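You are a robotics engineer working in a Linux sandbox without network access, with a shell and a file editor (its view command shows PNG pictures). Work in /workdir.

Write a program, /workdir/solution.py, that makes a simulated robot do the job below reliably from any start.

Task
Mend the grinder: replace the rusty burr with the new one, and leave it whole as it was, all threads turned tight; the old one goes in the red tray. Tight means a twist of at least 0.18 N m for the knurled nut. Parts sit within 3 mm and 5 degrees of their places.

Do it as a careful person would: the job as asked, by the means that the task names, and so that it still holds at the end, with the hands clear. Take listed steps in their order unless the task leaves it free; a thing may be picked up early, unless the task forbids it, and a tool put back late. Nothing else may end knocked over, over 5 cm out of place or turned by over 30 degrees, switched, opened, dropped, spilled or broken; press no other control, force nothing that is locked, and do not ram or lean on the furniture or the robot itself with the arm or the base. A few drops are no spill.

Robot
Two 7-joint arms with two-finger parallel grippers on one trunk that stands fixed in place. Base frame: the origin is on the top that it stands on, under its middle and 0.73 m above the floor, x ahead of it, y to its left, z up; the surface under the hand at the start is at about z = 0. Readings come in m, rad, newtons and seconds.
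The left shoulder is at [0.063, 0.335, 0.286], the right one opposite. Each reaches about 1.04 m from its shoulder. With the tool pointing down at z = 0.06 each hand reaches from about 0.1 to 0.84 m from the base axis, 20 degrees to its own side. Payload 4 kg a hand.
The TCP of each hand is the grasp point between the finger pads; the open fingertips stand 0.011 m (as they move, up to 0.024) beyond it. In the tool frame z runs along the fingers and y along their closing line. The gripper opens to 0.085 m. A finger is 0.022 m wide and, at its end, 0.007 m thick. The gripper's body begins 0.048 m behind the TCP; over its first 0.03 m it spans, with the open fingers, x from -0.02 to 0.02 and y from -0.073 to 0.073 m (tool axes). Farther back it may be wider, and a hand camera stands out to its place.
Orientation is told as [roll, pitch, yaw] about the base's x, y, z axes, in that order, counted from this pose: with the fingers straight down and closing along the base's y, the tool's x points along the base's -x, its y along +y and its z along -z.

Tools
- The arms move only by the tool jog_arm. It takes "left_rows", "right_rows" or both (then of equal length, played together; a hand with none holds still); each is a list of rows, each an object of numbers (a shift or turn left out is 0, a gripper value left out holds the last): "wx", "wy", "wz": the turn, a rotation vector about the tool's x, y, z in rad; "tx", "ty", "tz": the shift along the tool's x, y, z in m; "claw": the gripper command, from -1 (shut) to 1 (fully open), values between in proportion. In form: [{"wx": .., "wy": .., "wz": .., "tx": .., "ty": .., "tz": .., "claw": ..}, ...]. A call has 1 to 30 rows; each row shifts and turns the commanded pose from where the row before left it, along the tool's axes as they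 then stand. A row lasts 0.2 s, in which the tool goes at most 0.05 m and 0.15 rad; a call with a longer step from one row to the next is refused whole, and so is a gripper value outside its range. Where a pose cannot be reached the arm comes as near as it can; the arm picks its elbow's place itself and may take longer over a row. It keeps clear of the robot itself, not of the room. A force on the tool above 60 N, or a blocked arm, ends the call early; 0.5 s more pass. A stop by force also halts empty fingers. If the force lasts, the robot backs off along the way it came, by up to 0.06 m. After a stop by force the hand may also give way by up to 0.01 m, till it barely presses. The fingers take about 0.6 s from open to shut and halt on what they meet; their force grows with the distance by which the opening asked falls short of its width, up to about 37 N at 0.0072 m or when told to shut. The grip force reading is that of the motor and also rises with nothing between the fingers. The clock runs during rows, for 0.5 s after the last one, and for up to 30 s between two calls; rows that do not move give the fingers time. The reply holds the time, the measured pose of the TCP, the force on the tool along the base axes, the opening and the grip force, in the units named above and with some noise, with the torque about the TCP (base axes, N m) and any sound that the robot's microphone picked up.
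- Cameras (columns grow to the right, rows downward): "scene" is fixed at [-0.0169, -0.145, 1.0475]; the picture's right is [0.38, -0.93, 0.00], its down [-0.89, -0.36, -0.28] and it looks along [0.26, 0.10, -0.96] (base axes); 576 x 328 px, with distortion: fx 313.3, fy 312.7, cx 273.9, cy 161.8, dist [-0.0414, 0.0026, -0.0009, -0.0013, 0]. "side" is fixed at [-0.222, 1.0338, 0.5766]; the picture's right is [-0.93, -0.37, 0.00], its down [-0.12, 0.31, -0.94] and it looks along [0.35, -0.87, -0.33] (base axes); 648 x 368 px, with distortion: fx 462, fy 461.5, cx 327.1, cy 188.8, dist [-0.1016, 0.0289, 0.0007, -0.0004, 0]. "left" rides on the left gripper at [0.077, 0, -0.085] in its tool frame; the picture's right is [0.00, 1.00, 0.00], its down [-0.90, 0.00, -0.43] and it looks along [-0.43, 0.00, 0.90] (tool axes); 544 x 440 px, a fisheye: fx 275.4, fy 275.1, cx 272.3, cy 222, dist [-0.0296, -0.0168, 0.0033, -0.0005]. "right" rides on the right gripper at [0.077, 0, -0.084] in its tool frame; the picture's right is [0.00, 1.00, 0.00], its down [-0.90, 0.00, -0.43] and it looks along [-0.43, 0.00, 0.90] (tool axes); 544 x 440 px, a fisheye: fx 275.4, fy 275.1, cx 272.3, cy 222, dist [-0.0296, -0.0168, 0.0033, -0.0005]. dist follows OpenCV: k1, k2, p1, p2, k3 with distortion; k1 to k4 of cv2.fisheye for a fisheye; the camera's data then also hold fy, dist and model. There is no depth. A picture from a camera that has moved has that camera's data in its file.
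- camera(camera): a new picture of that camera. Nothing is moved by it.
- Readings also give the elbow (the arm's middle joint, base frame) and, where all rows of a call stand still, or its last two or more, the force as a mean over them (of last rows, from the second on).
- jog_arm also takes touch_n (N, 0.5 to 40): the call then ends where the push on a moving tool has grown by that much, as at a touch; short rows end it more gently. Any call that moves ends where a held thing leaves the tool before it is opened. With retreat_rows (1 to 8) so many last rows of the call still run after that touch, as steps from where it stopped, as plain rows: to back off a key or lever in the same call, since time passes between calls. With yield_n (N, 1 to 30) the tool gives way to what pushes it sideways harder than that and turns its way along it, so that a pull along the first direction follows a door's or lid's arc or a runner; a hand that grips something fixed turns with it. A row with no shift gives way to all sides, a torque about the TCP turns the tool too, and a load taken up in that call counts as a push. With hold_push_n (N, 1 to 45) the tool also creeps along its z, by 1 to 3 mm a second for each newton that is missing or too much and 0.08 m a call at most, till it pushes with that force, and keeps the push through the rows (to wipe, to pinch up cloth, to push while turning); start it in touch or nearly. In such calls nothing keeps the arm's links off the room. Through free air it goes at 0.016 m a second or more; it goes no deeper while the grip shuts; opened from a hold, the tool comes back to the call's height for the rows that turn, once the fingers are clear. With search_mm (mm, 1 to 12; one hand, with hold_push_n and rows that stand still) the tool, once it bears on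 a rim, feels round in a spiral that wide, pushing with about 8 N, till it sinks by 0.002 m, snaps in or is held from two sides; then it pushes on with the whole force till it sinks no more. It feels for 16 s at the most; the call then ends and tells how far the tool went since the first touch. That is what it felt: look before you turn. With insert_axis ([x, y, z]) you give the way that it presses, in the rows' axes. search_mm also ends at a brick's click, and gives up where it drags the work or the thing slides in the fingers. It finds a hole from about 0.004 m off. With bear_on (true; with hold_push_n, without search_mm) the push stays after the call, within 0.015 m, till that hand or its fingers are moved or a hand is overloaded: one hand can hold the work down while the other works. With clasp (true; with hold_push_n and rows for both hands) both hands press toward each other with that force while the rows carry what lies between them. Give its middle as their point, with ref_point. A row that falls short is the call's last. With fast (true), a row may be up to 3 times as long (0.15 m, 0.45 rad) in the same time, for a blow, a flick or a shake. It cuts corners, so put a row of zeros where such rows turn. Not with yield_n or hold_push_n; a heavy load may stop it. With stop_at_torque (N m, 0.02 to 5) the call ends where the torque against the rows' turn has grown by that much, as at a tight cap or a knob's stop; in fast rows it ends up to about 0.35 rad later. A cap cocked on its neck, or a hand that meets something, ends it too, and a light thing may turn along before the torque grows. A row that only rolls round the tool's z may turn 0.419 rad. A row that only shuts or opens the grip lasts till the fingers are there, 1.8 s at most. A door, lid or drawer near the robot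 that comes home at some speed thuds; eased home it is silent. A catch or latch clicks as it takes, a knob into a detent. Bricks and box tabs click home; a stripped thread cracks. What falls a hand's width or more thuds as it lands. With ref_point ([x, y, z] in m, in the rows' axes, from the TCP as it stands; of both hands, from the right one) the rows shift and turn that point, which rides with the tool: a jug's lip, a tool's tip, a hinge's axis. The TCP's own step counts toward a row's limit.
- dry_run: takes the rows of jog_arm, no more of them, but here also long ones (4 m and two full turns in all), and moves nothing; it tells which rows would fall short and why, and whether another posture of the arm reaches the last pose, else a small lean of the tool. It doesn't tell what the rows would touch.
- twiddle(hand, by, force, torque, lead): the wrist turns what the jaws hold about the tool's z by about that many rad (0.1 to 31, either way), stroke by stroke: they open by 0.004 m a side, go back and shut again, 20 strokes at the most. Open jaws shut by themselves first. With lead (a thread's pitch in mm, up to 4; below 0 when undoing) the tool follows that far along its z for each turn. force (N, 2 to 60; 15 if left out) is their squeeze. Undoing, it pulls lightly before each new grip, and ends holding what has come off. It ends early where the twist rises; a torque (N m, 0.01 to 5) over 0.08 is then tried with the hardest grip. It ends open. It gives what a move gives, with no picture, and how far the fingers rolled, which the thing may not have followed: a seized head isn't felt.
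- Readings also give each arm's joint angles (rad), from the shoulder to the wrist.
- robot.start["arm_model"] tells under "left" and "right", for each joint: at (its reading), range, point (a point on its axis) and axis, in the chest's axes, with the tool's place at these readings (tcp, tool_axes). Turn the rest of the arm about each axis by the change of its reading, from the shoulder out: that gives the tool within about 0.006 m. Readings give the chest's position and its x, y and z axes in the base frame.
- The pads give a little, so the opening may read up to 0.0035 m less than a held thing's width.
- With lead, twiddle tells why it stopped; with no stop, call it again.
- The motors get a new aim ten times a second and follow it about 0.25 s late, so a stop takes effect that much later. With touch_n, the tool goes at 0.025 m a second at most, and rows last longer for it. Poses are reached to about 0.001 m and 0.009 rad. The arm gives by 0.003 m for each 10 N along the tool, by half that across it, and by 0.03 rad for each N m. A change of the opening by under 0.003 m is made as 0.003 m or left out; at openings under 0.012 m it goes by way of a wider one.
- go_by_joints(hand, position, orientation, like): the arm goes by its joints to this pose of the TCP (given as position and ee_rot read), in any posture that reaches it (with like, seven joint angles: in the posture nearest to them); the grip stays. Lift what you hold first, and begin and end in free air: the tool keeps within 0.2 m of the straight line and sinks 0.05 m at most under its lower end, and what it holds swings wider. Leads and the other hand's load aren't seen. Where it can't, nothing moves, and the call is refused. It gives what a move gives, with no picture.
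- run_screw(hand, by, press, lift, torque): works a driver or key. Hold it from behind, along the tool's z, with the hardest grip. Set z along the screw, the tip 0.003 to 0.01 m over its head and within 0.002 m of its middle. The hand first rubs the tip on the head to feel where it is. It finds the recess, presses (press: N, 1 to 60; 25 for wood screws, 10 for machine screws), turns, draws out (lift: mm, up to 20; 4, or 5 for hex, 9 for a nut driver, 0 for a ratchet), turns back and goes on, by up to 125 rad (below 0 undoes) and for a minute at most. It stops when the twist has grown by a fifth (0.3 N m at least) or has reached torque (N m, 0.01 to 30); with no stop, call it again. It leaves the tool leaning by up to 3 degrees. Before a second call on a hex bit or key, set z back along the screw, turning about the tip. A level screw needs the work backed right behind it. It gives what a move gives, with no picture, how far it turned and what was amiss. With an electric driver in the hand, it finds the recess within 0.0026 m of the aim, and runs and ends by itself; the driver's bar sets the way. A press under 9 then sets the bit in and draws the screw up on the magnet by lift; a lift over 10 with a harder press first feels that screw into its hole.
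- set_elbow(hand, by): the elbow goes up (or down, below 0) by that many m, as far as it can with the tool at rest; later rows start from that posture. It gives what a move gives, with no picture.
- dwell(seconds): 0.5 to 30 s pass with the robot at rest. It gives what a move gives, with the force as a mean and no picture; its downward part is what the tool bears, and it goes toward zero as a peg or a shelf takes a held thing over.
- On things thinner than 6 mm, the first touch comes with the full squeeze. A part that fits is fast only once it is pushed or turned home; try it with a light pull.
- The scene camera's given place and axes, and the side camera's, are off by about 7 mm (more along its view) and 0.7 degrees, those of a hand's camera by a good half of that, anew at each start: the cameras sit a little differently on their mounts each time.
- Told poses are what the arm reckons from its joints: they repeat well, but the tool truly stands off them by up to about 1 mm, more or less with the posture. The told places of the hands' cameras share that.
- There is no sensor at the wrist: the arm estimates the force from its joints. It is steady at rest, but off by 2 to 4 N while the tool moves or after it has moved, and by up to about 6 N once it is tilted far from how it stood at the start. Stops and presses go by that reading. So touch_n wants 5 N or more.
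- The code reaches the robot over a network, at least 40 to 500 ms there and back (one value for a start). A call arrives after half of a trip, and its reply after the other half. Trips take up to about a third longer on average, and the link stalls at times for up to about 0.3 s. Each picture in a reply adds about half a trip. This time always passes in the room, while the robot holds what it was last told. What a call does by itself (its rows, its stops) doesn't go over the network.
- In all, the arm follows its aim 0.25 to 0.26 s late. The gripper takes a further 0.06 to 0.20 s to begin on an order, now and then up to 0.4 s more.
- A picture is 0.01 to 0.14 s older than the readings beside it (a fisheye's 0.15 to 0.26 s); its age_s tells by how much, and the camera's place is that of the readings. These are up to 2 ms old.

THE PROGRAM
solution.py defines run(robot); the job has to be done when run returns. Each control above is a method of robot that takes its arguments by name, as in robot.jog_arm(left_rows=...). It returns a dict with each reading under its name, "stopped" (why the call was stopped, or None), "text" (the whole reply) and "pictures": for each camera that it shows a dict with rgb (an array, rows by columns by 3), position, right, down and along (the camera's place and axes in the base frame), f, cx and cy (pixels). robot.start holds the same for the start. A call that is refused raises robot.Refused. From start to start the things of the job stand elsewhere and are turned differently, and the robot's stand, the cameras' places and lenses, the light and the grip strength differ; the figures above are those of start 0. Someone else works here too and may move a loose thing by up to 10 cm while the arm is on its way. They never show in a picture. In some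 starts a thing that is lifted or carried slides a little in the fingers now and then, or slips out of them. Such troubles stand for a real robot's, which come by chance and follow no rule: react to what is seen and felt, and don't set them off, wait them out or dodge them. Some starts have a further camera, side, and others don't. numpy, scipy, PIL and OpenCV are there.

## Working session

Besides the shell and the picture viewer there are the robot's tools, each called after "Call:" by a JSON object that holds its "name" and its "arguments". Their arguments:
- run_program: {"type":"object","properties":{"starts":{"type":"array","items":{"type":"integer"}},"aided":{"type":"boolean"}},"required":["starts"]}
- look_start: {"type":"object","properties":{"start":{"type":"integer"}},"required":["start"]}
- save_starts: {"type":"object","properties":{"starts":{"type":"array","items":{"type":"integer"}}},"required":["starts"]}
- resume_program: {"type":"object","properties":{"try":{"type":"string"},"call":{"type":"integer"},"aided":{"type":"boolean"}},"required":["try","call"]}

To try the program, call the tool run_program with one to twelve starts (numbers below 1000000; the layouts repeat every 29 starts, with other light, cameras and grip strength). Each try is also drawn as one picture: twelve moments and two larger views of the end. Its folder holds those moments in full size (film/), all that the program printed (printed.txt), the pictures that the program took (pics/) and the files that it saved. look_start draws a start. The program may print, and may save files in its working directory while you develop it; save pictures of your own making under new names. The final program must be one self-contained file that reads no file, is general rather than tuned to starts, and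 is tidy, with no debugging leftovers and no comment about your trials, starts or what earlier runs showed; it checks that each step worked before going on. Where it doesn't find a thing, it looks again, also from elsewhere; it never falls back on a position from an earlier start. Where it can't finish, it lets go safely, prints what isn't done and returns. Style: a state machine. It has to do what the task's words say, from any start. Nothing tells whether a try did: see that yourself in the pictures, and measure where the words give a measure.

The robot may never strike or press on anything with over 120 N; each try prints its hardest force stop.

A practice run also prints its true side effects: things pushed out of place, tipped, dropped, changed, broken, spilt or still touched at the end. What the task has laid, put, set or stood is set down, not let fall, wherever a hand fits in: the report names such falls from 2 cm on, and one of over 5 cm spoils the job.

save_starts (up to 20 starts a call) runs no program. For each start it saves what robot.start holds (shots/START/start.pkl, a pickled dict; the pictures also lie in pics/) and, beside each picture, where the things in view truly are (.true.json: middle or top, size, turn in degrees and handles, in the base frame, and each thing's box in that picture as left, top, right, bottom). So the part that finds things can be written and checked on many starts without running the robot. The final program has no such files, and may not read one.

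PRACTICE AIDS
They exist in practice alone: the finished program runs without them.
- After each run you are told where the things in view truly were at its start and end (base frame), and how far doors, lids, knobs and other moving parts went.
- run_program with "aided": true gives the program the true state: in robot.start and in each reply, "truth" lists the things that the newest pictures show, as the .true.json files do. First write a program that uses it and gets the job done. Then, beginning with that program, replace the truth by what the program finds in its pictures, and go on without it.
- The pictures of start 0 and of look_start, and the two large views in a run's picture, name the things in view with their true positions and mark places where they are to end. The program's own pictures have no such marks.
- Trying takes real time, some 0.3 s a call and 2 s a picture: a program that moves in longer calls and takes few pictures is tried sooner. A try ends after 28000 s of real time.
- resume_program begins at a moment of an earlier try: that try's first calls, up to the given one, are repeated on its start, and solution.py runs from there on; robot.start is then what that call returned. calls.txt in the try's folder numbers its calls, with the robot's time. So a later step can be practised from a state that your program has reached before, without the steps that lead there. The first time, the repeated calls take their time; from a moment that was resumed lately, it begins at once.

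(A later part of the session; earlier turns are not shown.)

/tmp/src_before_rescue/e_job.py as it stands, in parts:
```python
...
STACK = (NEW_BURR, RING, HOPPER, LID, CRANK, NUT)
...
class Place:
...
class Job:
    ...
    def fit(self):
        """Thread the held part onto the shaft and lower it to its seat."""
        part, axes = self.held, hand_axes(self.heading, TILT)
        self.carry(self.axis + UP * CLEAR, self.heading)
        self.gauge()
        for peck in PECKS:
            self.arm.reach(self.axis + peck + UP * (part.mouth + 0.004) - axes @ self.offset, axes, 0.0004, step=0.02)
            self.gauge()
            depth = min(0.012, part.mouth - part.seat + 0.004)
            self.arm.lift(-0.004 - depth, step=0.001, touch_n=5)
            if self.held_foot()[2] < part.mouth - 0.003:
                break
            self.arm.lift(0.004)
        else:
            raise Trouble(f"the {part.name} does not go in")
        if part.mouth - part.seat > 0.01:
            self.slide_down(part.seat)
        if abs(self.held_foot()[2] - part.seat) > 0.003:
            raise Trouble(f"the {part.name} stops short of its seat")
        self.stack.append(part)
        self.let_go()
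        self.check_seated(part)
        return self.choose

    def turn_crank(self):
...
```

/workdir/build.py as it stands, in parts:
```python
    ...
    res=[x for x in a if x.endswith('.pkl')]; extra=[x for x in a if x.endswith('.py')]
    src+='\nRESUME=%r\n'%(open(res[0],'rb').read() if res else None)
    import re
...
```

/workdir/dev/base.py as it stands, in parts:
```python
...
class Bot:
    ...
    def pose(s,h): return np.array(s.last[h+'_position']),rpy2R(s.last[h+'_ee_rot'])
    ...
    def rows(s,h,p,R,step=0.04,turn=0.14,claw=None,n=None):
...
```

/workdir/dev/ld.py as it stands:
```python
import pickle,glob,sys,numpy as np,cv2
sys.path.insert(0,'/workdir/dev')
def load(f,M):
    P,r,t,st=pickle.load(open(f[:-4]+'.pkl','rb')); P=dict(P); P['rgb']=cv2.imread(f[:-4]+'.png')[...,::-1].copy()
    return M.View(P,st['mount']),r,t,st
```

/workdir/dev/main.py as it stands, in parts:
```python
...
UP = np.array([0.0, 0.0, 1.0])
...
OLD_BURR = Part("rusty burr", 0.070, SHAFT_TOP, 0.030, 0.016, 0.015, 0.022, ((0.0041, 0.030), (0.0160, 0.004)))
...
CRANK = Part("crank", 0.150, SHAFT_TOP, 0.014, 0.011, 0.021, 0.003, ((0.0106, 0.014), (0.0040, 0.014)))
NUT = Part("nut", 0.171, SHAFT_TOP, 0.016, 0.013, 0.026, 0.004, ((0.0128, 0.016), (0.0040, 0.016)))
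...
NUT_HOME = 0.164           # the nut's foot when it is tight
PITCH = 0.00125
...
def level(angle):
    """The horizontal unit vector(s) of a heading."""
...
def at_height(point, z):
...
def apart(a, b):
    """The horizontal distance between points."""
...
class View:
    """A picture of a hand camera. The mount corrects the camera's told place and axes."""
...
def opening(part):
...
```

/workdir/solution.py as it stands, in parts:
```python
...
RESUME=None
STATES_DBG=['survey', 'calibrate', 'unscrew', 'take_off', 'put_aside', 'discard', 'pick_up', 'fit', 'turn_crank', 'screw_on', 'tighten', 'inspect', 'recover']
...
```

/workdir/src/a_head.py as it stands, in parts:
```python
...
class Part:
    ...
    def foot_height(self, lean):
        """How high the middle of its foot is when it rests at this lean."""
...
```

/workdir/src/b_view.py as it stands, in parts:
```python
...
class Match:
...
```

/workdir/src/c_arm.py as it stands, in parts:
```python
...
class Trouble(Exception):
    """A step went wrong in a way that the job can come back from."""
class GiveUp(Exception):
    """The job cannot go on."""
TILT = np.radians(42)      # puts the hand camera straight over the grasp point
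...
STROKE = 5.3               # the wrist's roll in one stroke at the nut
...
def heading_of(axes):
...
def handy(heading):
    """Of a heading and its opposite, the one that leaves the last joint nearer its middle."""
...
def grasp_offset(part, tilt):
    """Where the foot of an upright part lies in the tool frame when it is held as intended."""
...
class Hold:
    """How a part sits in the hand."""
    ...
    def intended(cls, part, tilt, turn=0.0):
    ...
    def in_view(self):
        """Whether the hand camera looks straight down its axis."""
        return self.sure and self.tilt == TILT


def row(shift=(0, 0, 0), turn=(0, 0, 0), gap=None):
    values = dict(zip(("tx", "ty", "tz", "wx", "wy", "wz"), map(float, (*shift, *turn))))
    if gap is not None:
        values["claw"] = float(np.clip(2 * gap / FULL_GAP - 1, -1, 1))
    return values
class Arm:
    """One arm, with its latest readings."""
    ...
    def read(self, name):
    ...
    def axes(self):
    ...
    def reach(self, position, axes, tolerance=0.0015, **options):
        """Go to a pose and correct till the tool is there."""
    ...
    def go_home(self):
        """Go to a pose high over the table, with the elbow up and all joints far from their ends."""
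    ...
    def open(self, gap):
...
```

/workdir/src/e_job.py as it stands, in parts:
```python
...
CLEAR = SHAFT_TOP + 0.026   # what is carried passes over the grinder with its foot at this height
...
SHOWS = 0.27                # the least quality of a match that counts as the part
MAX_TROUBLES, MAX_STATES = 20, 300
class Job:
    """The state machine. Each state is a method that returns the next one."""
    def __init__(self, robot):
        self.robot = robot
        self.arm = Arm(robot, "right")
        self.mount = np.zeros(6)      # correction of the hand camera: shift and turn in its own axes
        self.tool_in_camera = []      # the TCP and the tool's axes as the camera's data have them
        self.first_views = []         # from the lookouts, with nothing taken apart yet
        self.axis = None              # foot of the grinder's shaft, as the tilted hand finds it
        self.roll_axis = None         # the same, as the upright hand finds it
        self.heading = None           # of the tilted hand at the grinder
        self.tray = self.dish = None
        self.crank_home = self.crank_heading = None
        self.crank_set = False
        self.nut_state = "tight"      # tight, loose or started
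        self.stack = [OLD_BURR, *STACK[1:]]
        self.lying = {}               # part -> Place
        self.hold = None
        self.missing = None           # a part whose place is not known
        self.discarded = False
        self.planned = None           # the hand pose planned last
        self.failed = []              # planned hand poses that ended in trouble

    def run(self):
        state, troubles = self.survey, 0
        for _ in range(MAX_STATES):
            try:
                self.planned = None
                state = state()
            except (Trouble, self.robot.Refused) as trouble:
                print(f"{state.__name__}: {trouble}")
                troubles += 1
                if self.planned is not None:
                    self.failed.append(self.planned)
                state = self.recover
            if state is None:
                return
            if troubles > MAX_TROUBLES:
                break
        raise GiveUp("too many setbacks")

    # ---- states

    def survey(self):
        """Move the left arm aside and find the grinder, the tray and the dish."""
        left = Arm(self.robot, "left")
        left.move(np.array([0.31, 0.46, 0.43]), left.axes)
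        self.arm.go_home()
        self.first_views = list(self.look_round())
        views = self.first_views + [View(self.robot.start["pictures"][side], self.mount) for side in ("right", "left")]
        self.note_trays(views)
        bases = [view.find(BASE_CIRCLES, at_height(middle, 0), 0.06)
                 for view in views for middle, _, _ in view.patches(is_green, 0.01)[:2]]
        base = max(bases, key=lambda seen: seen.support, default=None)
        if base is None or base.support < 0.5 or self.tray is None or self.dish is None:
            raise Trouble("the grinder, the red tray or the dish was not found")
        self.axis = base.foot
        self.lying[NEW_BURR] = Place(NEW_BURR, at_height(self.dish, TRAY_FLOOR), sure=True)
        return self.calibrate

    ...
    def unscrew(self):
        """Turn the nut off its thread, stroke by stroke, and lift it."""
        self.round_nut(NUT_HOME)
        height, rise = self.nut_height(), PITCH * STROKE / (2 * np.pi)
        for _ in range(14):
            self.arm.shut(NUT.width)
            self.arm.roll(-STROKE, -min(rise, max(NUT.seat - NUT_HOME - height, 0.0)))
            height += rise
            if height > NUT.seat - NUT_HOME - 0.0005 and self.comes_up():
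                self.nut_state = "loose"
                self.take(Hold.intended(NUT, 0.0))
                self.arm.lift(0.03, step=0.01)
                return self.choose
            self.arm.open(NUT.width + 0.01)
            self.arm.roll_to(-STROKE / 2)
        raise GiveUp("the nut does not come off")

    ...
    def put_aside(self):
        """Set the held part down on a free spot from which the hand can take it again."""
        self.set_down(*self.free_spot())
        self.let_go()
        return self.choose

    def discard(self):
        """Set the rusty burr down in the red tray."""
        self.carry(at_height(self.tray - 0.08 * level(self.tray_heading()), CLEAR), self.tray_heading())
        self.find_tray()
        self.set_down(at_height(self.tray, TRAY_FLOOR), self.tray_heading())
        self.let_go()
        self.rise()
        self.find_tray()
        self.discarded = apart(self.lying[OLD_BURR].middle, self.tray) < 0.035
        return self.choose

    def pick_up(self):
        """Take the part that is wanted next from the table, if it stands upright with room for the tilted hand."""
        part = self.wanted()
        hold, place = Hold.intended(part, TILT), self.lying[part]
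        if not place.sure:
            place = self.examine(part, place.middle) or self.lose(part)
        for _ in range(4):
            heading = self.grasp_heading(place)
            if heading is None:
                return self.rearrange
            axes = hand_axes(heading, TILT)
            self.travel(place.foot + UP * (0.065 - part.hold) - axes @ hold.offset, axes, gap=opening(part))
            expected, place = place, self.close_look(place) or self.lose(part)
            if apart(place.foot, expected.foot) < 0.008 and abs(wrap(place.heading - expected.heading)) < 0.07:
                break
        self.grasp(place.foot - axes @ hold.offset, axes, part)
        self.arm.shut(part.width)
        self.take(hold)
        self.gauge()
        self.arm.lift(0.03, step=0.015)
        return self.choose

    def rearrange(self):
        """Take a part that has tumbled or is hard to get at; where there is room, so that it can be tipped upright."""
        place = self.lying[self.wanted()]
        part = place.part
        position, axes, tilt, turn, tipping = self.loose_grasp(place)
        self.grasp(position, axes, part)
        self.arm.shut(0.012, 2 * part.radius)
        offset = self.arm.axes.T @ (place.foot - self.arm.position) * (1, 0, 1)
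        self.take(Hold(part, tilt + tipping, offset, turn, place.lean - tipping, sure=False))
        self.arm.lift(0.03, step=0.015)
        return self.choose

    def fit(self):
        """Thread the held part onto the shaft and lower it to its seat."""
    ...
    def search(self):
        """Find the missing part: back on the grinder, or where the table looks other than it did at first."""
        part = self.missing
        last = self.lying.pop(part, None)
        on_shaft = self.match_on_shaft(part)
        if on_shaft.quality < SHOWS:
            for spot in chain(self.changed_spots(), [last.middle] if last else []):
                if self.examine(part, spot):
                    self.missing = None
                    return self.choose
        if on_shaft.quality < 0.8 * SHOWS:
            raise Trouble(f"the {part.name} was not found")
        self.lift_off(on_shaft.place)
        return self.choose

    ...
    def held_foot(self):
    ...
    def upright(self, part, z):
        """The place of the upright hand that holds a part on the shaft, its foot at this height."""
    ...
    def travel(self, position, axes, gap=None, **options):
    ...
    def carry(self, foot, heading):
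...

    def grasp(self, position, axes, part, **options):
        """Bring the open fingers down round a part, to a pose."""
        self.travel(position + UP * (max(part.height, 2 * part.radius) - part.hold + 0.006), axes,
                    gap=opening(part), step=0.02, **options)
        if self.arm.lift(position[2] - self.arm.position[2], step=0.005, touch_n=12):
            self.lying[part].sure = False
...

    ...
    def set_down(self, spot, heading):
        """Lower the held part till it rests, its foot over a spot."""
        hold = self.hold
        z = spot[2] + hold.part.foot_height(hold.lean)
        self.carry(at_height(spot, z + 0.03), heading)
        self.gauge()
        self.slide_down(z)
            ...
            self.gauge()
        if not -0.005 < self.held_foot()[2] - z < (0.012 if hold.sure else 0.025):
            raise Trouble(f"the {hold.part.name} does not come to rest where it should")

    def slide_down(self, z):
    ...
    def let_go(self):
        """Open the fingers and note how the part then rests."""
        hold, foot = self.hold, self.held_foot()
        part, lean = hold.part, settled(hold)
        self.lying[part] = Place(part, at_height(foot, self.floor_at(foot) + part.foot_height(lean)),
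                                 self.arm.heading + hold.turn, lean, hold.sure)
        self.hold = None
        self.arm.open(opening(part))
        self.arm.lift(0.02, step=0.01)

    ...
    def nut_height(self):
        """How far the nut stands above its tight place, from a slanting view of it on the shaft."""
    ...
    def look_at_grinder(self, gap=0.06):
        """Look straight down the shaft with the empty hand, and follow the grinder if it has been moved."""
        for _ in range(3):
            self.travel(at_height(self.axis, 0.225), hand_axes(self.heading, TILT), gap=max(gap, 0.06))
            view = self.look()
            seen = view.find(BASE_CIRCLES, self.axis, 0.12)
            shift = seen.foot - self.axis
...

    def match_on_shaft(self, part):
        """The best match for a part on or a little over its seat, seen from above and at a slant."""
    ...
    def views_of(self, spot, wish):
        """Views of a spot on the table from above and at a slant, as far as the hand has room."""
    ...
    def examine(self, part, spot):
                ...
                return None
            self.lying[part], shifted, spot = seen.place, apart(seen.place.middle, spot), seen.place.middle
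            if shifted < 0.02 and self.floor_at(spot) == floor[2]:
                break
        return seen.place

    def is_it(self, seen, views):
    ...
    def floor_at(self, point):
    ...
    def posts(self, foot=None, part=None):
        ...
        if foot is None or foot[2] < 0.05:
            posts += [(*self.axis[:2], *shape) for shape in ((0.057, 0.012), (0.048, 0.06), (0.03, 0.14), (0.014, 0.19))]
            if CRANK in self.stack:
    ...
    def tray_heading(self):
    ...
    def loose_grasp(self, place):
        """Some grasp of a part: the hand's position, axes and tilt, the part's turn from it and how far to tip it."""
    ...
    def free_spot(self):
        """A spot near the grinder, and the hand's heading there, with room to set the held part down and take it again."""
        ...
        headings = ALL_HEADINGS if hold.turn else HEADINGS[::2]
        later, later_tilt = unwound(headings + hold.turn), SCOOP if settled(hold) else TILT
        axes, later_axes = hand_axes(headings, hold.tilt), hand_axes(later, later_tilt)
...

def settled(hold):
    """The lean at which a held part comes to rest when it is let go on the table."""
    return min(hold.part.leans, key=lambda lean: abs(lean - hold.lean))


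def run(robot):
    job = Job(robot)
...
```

```bash
cd /workdir; cat > dev/ed.py <<'E'
def edit(path,*pairs):
    s=open(path).read()
    for a,b in zip(pairs[::2],pairs[1::2]):
        assert s.count(a)==1,(s.count(a),a)
        s=s.replace(a,b)
    open(path,'w').write(s)
E
python - <<'E'
import sys; sys.path.insert(0,'dev'); from ed import edit
edit('src/e_job.py',
'''        self.failed = []              # planned hand poses that ended in trouble

    def run(self):
        state, troubles = self.survey, 0
''','''        self.failed = []              # planned hand poses that ended in trouble
        self.troubles = 0

    def run(self):
        state = self.survey
''',
'''                troubles += 1
''','''                self.troubles += 1
''',
'''                return
            if troubles > MAX_TROUBLES:
                break
        raise GiveUp("too many setbacks")
''','''                return
        raise GiveUp("the job makes no headway")
''',
'''        arm.go_home()
        return self.survey if''','''        arm.go_home()
        if self.troubles > MAX_TROUBLES:
            raise GiveUp("too many setbacks")
        return self.survey if''',
'''        height, rise = self.nut_height(), PITCH * STROKE / (2 * np.pi)
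''','''        height, rise = max(self.nut_height(), 0.0), PITCH * STROKE / (2 * np.pi)
        self.arm.reach(self.upright(NUT, NUT_HOME + height), self.arm.plumb, 0.0005)
''',
'''        self.set_down(*self.free_spot())
        self.let_go()
''','''        self.set_down(*self.free_spot())
''',
'''        self.carry(at_height(self.tray - 0.08 * level(self.tray_heading()), CLEAR), self.tray_heading())
''','''        heading = self.tray_heading()
        self.carry(at_height(self.tray - 0.08 * level(heading), CLEAR), heading)
''',
'''self.tray_heading())
        self.let_go()
''','''self.tray_heading())
''',
'''        self.grasp(place.foot - axes @ hold.offset, axes, part)''','''        self.come_down(part, place.foot - axes @ hold.offset, axes, part.height - part.hold + 0.006)''',
'''        self.grasp(position, axes, part)''','''        self.come_down(part, position, axes, 0.055)''',
'''        self.let_go()
        self.stack.append(self.lying.pop(part).part)
        self.crank_heading = self.heading if part is CRANK else self.crank_heading
''','''        self.stack.append(part)
        if part is CRANK:
            self.crank_heading = self.heading
        self.let_go()
''',
'''    def grasp(self, position, axes, part, **options):
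        """Bring the open fingers down round a part, to a pose."""
        self.travel(position + UP * (max(part.height, 2 * part.radius) - part.hold + 0.006), axes,
                    gap=opening(part), step=0.02, **options)
''','''    def come_down(self, part, position, axes, way):
        """Bring the open fingers down round a part to a pose, feeling for the last of the way."""
        self.travel(position + UP * way, axes, gap=opening(part), step=0.025)
''',
'''        """Lower the held part till it rests, its foot over a spot."""
        hold = self.hold
        z = spot[2] + hold.part.foot_height(hold.lean)
''','''        """Lower the held part till it rests with its foot over a spot, and let it go."""
        hold, part = self.hold, self.hold.part
        z = spot[2] + part.foot_height(hold.lean)
''',
'''            raise Trouble(f"the {hold.part.name} does not come to rest where it should")
''','''            raise Trouble(f"the {part.name} does not come to rest where it should")
        foot = at_height(self.held_foot(), spot[2] + part.foot_height(hold.settled))
        self.lying[part] = Place(part, foot, heading + hold.turn, hold.settled, hold.sure)
        self.let_go()
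''',
'''        """Open the fingers and note how the part then rests."""
        hold, foot = self.hold, self.held_foot()
        part, lean = hold.part, settled(hold)
        self.lying[part] = Place(part, at_height(foot, self.floor_at(foot) + part.foot_height(lean)),
                                 self.arm.heading + hold.turn, lean, hold.sure)
        self.hold = None
        self.arm.open(opening(part))
''','''        part, self.hold = self.hold.part, None
        self.arm.open(opening(part))
''',
'SCOOP if settled(hold) else TILT','SCOOP if hold.settled else TILT',
'''def settled(hold):
    """The lean at which a held part comes to rest when it is let go on the table."""
    return min(hold.part.leans, key=lambda lean: abs(lean - hold.lean))


''','',
'''        last = self.lying.pop(part, None)
        on_shaft = self.match_on_shaft(part)
        if on_shaft.quality < SHOWS:
''','''        last = self.lying.get(part)
        on_shaft = Match(last, 0.0, 0.0) if last else self.match_on_shaft(part)
        if on_shaft.quality < SHOWS:
''',
'''        for _ in range(3):
            known = self.lying.get(part)
            views = self.views_of(spot, handy(known.heading) if known and known.on_side else self.heading)
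''','''        place = self.lying.get(part)
        for _ in range(3):
            views = self.views_of(spot, handy(place.heading) if place and place.on_side else self.heading)
''',
'''            self.lying[part], shifted, spot = seen.place, apart(seen.place.middle, spot), seen.place.middle
            if shifted < 0.02 and self.floor_at(spot) == floor[2]:
                break
        return seen.place
''','''            place, spot = seen.place, seen.place.middle
            if apart(spot, floor) < 0.02 and self.floor_at(spot) == floor[2]:
                break
        self.lying[part] = place
        return place
''',
'(0.03, 0.14)','(0.03, 0.15)')
edit('src/c_arm.py','''        return self.sure and self.tilt == TILT
''','''        return self.sure and self.tilt == TILT

    @property
    def settled(self):
        """The lean at which the part comes to rest when it is let go on the table."""
        return min(self.part.leans, key=lambda lean: abs(lean - self.lean))
''')
E
cat > dev/dbg.py <<'E'


# ================= development wrapper =================
import pickle as _pk, builtins as _bi, time as _tm
_run=run
_LOG=open('log.txt','w')
def _p(t): _LOG.write(t.replace(', ',',').replace("'",'')+'\n'); _LOG.flush()
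def print(*a):
    t=' '.join(map(str,a)); _p('!! '+t)
    if not t.startswith('SEATED'): _bi.print(t[:70])
def _short(t):
    return ' | '.join(l for l in t.split('\n') if l and not l.startswith(('left_','right_','chest','time_s','right joints allow','left joints allow','truth')))[:420]
class _Proxy:
    def __init__(s,r):
        s._r=r; s.start=r.start; s.Refused=r.Refused; s.n=0; s.last=r.start; s.job=None; s.state=''; s.calls=0; s.T={}
    def __getattr__(s,name):
        f=getattr(s._r,name)
        def g(**k):
            o=f(**k); s.calls+=1
            if name=='dry_run':
                if 'every row is in reach' not in o['text']: _p(f"  #{s.calls} dry{len(k['right_rows'])} "+o['text'][:200].replace('\n',' | '))
                return o
            if name=='camera':
                P=dict(o['pictures'][k['camera']]); j=s.job; s.n+=1
                rgb=P.pop('rgb'); tag=f'v{s.n:03d}'
                cv2.imwrite(tag+'.png',rgb[...,::-1])
                st=dict(state=s.state,held=j.hold and j.hold.part.name,mount=j.mount,axis=j.axis,roll_axis=j.roll_axis,offset=j.hold and j.hold.offset,stack=[p.name for p in j.stack],missing=j.missing and j.missing.name,lying={p.name:(v.foot,v.heading,v.lean) for p,v in j.lying.items()})
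                _pk.dump((P,{a:b for a,b in s.last.items() if a not in('pictures','truth')},o.get('truth'),st),open(tag+'.pkl','wb'))
                ch=''
                for t in o.get('truth') or []:
                    c=t.get('centre') or t.get('top'); key=(tuple(c),t.get('yaw'),t.get('tilt'))
                    old=s.T.get(t['name'])
                    if old is not None and (max(abs(np.subtract(old[0],key[0])))>0.0015 or abs((old[1] or 0)-(key[1] or 0))>1 or old[2]!=key[2]): s.T[t['name']]=key; ch+=f" {t['name']}{list(c)} y{t.get('yaw')} t{t.get('tilt')};"
                    s.T.setdefault(t['name'],key)
                _p(f'  #{s.calls} {tag}'+ch)
                return o
            if 'right_position' in o:
                s.last=o; rows=k.get('right_rows') or k.get('left_rows') or []
                ex={a:b for a,b in k.items() if not a.endswith('_rows')} if name!='go_by_joints' else ''
                A=Rotation.from_euler("xyz",o['right_ee_rot']).as_matrix()@np.diag([-1.0,1.0,-1.0])
                e=f"h{np.degrees(heading_of(A)):.0f} t{np.degrees(np.arcsin(A[2,0])):.0f}"
                stp=o['stopped']; stp='' if not stp else ' TOUCH' if 'as much as was asked' in stp else ' STOP:'+_short(o['text'])
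                _p(f"  #{s.calls} {o['time_s']:.0f}s {name[:4].replace('jog_','')}{len(rows) or ''} {ex or ''} {(np.array(o['right_position'])*1e3).round(1).tolist()} {e} F{np.round(o['right_contact_force']).astype(int).tolist()} g{o['right_finger_gap']*1e3:.1f} q{np.round(o['right_joint angles'],1)[[0,1,2,6]].tolist()}"+stp+(' >>'+_short(o['text']) if (not stp and _short(o['text']) not in('','stopped: None','stopped: no')) else ''))
            return o
        return g
def _wrap(cls,name,fmt):
    f=getattr(cls,name)
    def g(self,*a,**k):
        r=f(self,*a,**k); t=fmt(self,a,r)
        if t: _p('   .'+name+' '+t)
        return r
    g.__name__=name; setattr(cls,name,g)
def _mm(x): return (np.asarray(x)*1e3).round(1).tolist()
def _pl(p): return f'{p.part.name} {_mm(p.middle)} h{np.degrees(p.heading):.0f} l{np.degrees(p.lean):.0f}' if p else 'None'
def _ma(m): return f'{_pl(m.place)} q{m.quality:.2f} e{m.evidence:.0f}'
_wrap(View,'crank_heading',lambda s,a,r:f'{np.degrees(r[0]):.1f} {r[1]:.0f}')
_wrap(View,'share',lambda s,a,r:f'{r:.2f}')
_wrap(Job,'gauge',lambda s,a,r:s.hold.in_view and f'{_mm(s.arm.axes@(s.hold.offset-grasp_offset(s.hold.part,s.hold.tilt)))} b{s.hold.bias*1e3:.1f}')
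_wrap(Job,'nut_height',lambda s,a,r:f'{r*1e3:.2f}')
_wrap(Job,'free_spot',lambda s,a,r:f'{_mm(r[0])} {np.degrees(r[1]):.0f}')
_wrap(Job,'changed_spots',lambda s,a,r:f'{(r[:,:2]*1e3).round().astype(int).tolist()}')
_wrap(Job,'match_on_shaft',lambda s,a,r:_ma(r))
_wrap(Job,'close_look',lambda s,a,r:_pl(r)+f' q{_last[0].quality:.2f}')
_wrap(Job,'loose_grasp',lambda s,a,r:f'{_mm(r[0])} h{np.degrees(heading_of(r[1])):.0f} t{np.degrees(r[2]):.0f} turn{r[3]:.1f} tip{np.degrees(r[4]):.0f}')
_wrap(Job,'slide_down',lambda s,a,r:f'{(s.held_foot()[2]-a[0])*1e3:+.1f}')
_wrap(Job,'find_tray',lambda s,a,r:f'{_mm(s.tray)}')
_last=[None]; _m0=match; _m1=match_resting
def match(*a,**k):
    _last[0]=_m0(*a,**k); return _last[0]
def match_resting(*a,**k):
    r=_m1(*a,**k); _p('   .resting '+_ma(r)); return r
def _state(name):
    f=getattr(Job,name)
    def g(self):
        self.robot.state=name
        _p(f"== {name} held={self.hold and self.hold.part.name} top={self.stack[-1].name if self.stack else None} call {self.robot.calls}")
        _pk.dump(_plain(self),open(f'job{self.robot.calls:04d}.pkl','wb'))
        if name=='calibrate': _pk.dump([({k:x for k,x in v.picture.items() if k!='rgb'},cv2.imencode('.png',v.picture['rgb'])[1].tobytes()) for v in self.first_views],open('first.pkl','wb'))
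        return f(self)
    g.__name__=name; setattr(Job,name,g)
_PARTS={p.name:p for p in (OLD_BURR,*STACK)}
def _plain(j):
    d={k:v for k,v in j.__dict__.items() if k not in('robot','arm','first_views') and not callable(v)}
    d['stack']=[p.name for p in j.stack]; d['missing']=j.missing and j.missing.name
    d['hold']=j.hold and dict(j.hold.__dict__,part=j.hold.part.name)
    d['lying']=[dict(v.__dict__,part=p.name) for p,v in j.lying.items()]; d['held_gap']=j.arm.held_gap
    return d
for _n in STATES_DBG: _state(_n)
_init=Job.__init__
def _i(self,robot):
    _init(self,robot); robot.job=self
    if RESUME is not None:
        d=_pk.loads(RESUME[0]); d['stack']=[_PARTS[n] for n in d['stack']]; d['missing']=_PARTS.get(d['missing'])
        d['hold']=d['hold'] and Hold(**dict(d['hold'],part=_PARTS[d['hold']['part']]))
        d['lying']={_PARTS[v['part']]:Place(**dict(v,part=_PARTS[v['part']])) for v in d['lying']}
        self.arm.held_gap=d.pop('held_gap'); self.__dict__.update(d); self.survey=self.choose
        self.first_views=[View(dict(P,rgb=cv2.imdecode(np.frombuffer(b,np.uint8),1)),self.mount) for P,b in _pk.loads(RESUME[1])]
        open('first.pkl','wb').write(RESUME[1])
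Job.__init__=_i
def run(robot):
    _run(_Proxy(robot))
E
cat > dev/drop.py <<'E'
# ---- practice only: let go of the carried part now and then, to exercise the recovery
_play=Arm.play
def _dropping(self,rows,**options):
    j=self.robot.job; R=self.robot.__dict__
    if 'rng' not in R:
        R['rng']=np.random.default_rng(int(abs(self.robot.start['right_position'][0])*1e4)+DROP_SEED); R['drops']=0
    if j.hold and self.held_gap and not options and len(rows)>=4 and R['drops']<DROP_MAX and j.hold.part.name in DROP_PARTS and R['rng'].random()<DROP_P*min(len(rows),12)/10:
        R['drops']+=1; k=int(R['rng'].integers(0,len(rows)-2)); rows=[dict(r) for r in rows]+[row(),row(),row()]
        for r in rows: r.pop('claw',None)
        rows[k].update(claw=row(gap=self.held_gap+0.008)['claw']); rows[k+3].update(claw=-1.0); rows+=[row()]*2
        print('DROP',j.hold.part.name,self.robot.state)
    return _play(self,rows,**options)
Arm.play=_dropping
DROP_SEED=0; DROP_MAX=3; DROP_P=0.16; DROP_PARTS=('nut','lid','hopper','ring burr','rusty burr','new burr')
E
python - <<'E'
s=open('/workdir/build.py').read()
s=s.replace("(open(res[0],'rb').read() if res else None)","((open(res[0],'rb').read(),open(res[0].rsplit('/',1)[0]+'/first.pkl','rb').read()) if res else None,)")
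open('/workdir/build.py','w').write(s)
E
python build.py dbg dev/drop.py; cd /tmp && python -c "
import sys; sys.path.insert(0,'/workdir'); import solution; print('ok')"; python -m pyflakes /workdir/dev/main.py 2>&1 | head
cd /workdir; cat > /tmp/t6.py <<'E'
import sys,time; sys.path.insert(0,'/workdir/dev')
from ld import *; import main as M
from scipy.spatial.transform import Rotation
parts={p.name:p for p in (M.OLD_BURR,*M.STACK)}
TN={'rusty burr':'rusty burr','new burr':'new burr','ring burr':'ring burr','brass hopper':'hopper','hopper lid':'lid','grinder crank':'crank','knurled nut':'nut'}
R={}
for run in ('011_start1','011_start3','011_start4','011_start6','011_start7','011_start9'):
    fs=sorted(glob.glob(f'runs/{run}/v*.pkl'))
    for f,g in zip(fs,fs[1:]):
        P,r,t,st=pickle.load(open(f,'rb')); st2=pickle.load(open(g,'rb'))[3]
        if st['state']=='pick_up' and not st['held'] and st2['held']:
            v=load(f,M)[0]; p=parts[st2['held']]; pos=np.array(r['right_position']); A=Rotation.from_euler('xyz',r['right_ee_rot']).as_matrix()@np.diag([-1,1,-1])
            foot=pos+A@M.grasp_offset(p,M.TILT)-M.UP*(0.065-p.hold)
            m=M.match([v],p,foot+M.UP*p.height/2,(0.024,0.024,0)); s=v.fit(p.circles,m.place.foot)
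            o=M.match([v],p,foot+M.UP*p.height/2+A[:,0]*[1,1,0]*0.11,(0.024,0.024,0))
            R.setdefault(p.name,[]).append(f'{m.quality:.2f}/{o.quality:.2f} d{1e3*M.apart(s.foot,m.place.foot):.1f} s{s.support:.2f}')
for k in R: print(k,' | '.join(R[k]))
# planning speed
class Rb:
    start={'right_position':[0.3,0,0.25],'right_ee_rot':[0,0,-1.2],'right_joint angles':[0,0,0,0,0,0,1.0]}
    def dry_run(s,**k): return {'text':'every row is in reach'}
j=M.Job(Rb()); j.axis=np.array([0.28,0,0]); j.tray=np.array([0.2,-0.3,0]); j.dish=np.array([0.22,0.23,0]); j.heading=1.9; j.crank_heading=1.6
for hold in (M.Hold.intended(M.NUT,0.0),M.Hold.intended(M.CRANK,0.0,np.pi),M.Hold.intended(M.HOPPER,M.TILT)):
    j.hold=hold; t=time.time(); print(j.free_spot(),time.time()-t)
j.hold=None
for p,lean,h in ((M.HOPPER,np.pi/2,0.3),(M.HOPPER,np.pi,0),(M.NEW_BURR,1.85,4.2),(M.CRANK,0,4.5),(M.RING,0,0)):
    pl=M.Place(p,np.array([0.088,-0.126,p.foot_height(lean)]),h,lean); j.lying={p:pl}; r=j.loose_grasp(pl); print(p.name,r[0].round(3),np.degrees([M.heading_of(r[1]),*r[2:]]).round())
E
python /tmp/t6.py
```

```text
ok
python3.13: No module named pyflakes
new burr 0.27/0.11 d0.5 s0.37 | 0.25/0.14 d1.1 s0.20 | 0.38/0.14 d0.1 s1.00 | 0.41/0.12 d0.1 s1.00 | 0.40/0.14 d0.0 s1.00 | 0.34/0.15 d0.2 s0.99
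ring burr 0.46/0.11 d0.2 s0.88 | 0.52/0.10 d0.1 s0.99 | 0.39/0.12 d0.5 s1.00 | 0.46/0.09 d0.2 s0.95 | 0.46/0.09 d0.2 s0.94 | 0.42/0.08 d0.1 s1.00 | 0.45/0.17 d0.1 s1.00 | 0.46/0.16 d0.1 s1.00
hopper 0.49/0.10 d0.1 s0.85 | 0.42/0.14 d0.3 s0.78 | 0.49/0.13 d0.1 s0.95 | 0.50/0.15 d0.3 s0.90 | 0.51/0.14 d0.1 s0.85 | 0.44/0.12 d0.3 s0.92
lid 0.48/0.12 d0.1 s0.99 | 0.42/0.10 d0.2 s0.99 | 0.44/0.11 d0.3 s1.00 | 0.49/0.19 d0.1 s1.00 | 0.49/0.21 d0.1 s1.00 | 0.44/0.20 d0.2 s1.00 | 0.47/0.19 d0.3 s1.00
crank 0.44/0.35 d0.1 s0.91 | 0.46/0.33 d0.2 s0.92 | 0.48/0.33 d0.1 s0.93 | 0.50/0.34 d0.2 s0.92 | 0.43/0.35 d0.2 s0.94 | 0.46/0.34 d0.1 s0.93
nut 0.33/0.09 d0.5 s0.90 | 0.33/0.13 d0.4 s0.86 | 0.31/0.13 d0.6 s0.91 | 0.29/0.11 d0.6 s0.88 | 0.28/0.11 d0.7 s0.89 | 0.29/0.12 d0.6 s0.86
(array([ 0.25, -0.12,  0.  ]), np.float64(2.0943951023931953)) 0.10162019729614258
(array([ 0.23, -0.12,  0.  ]), np.float64(-0.8726646259971648)) 0.21324563026428223
(array([ 0.29, -0.14,  0.  ]), np.float64(1.9198621771937625)) 0.10589003562927246
hopper [ 0.129 -0.113  0.031] [ 17. -22.   0.  90.]
hopper [ 0.096 -0.125  0.025] [ 10. -22.   0.  90.]
new burr [ 0.077 -0.145  0.029] [241.  20.   0.   0.]
crank [ 0.09  -0.118  0.03 ] [-102.   20.    0.    0.]
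ring burr [ 0.102 -0.129  0.033] [170.  42.   0.   0.]
```

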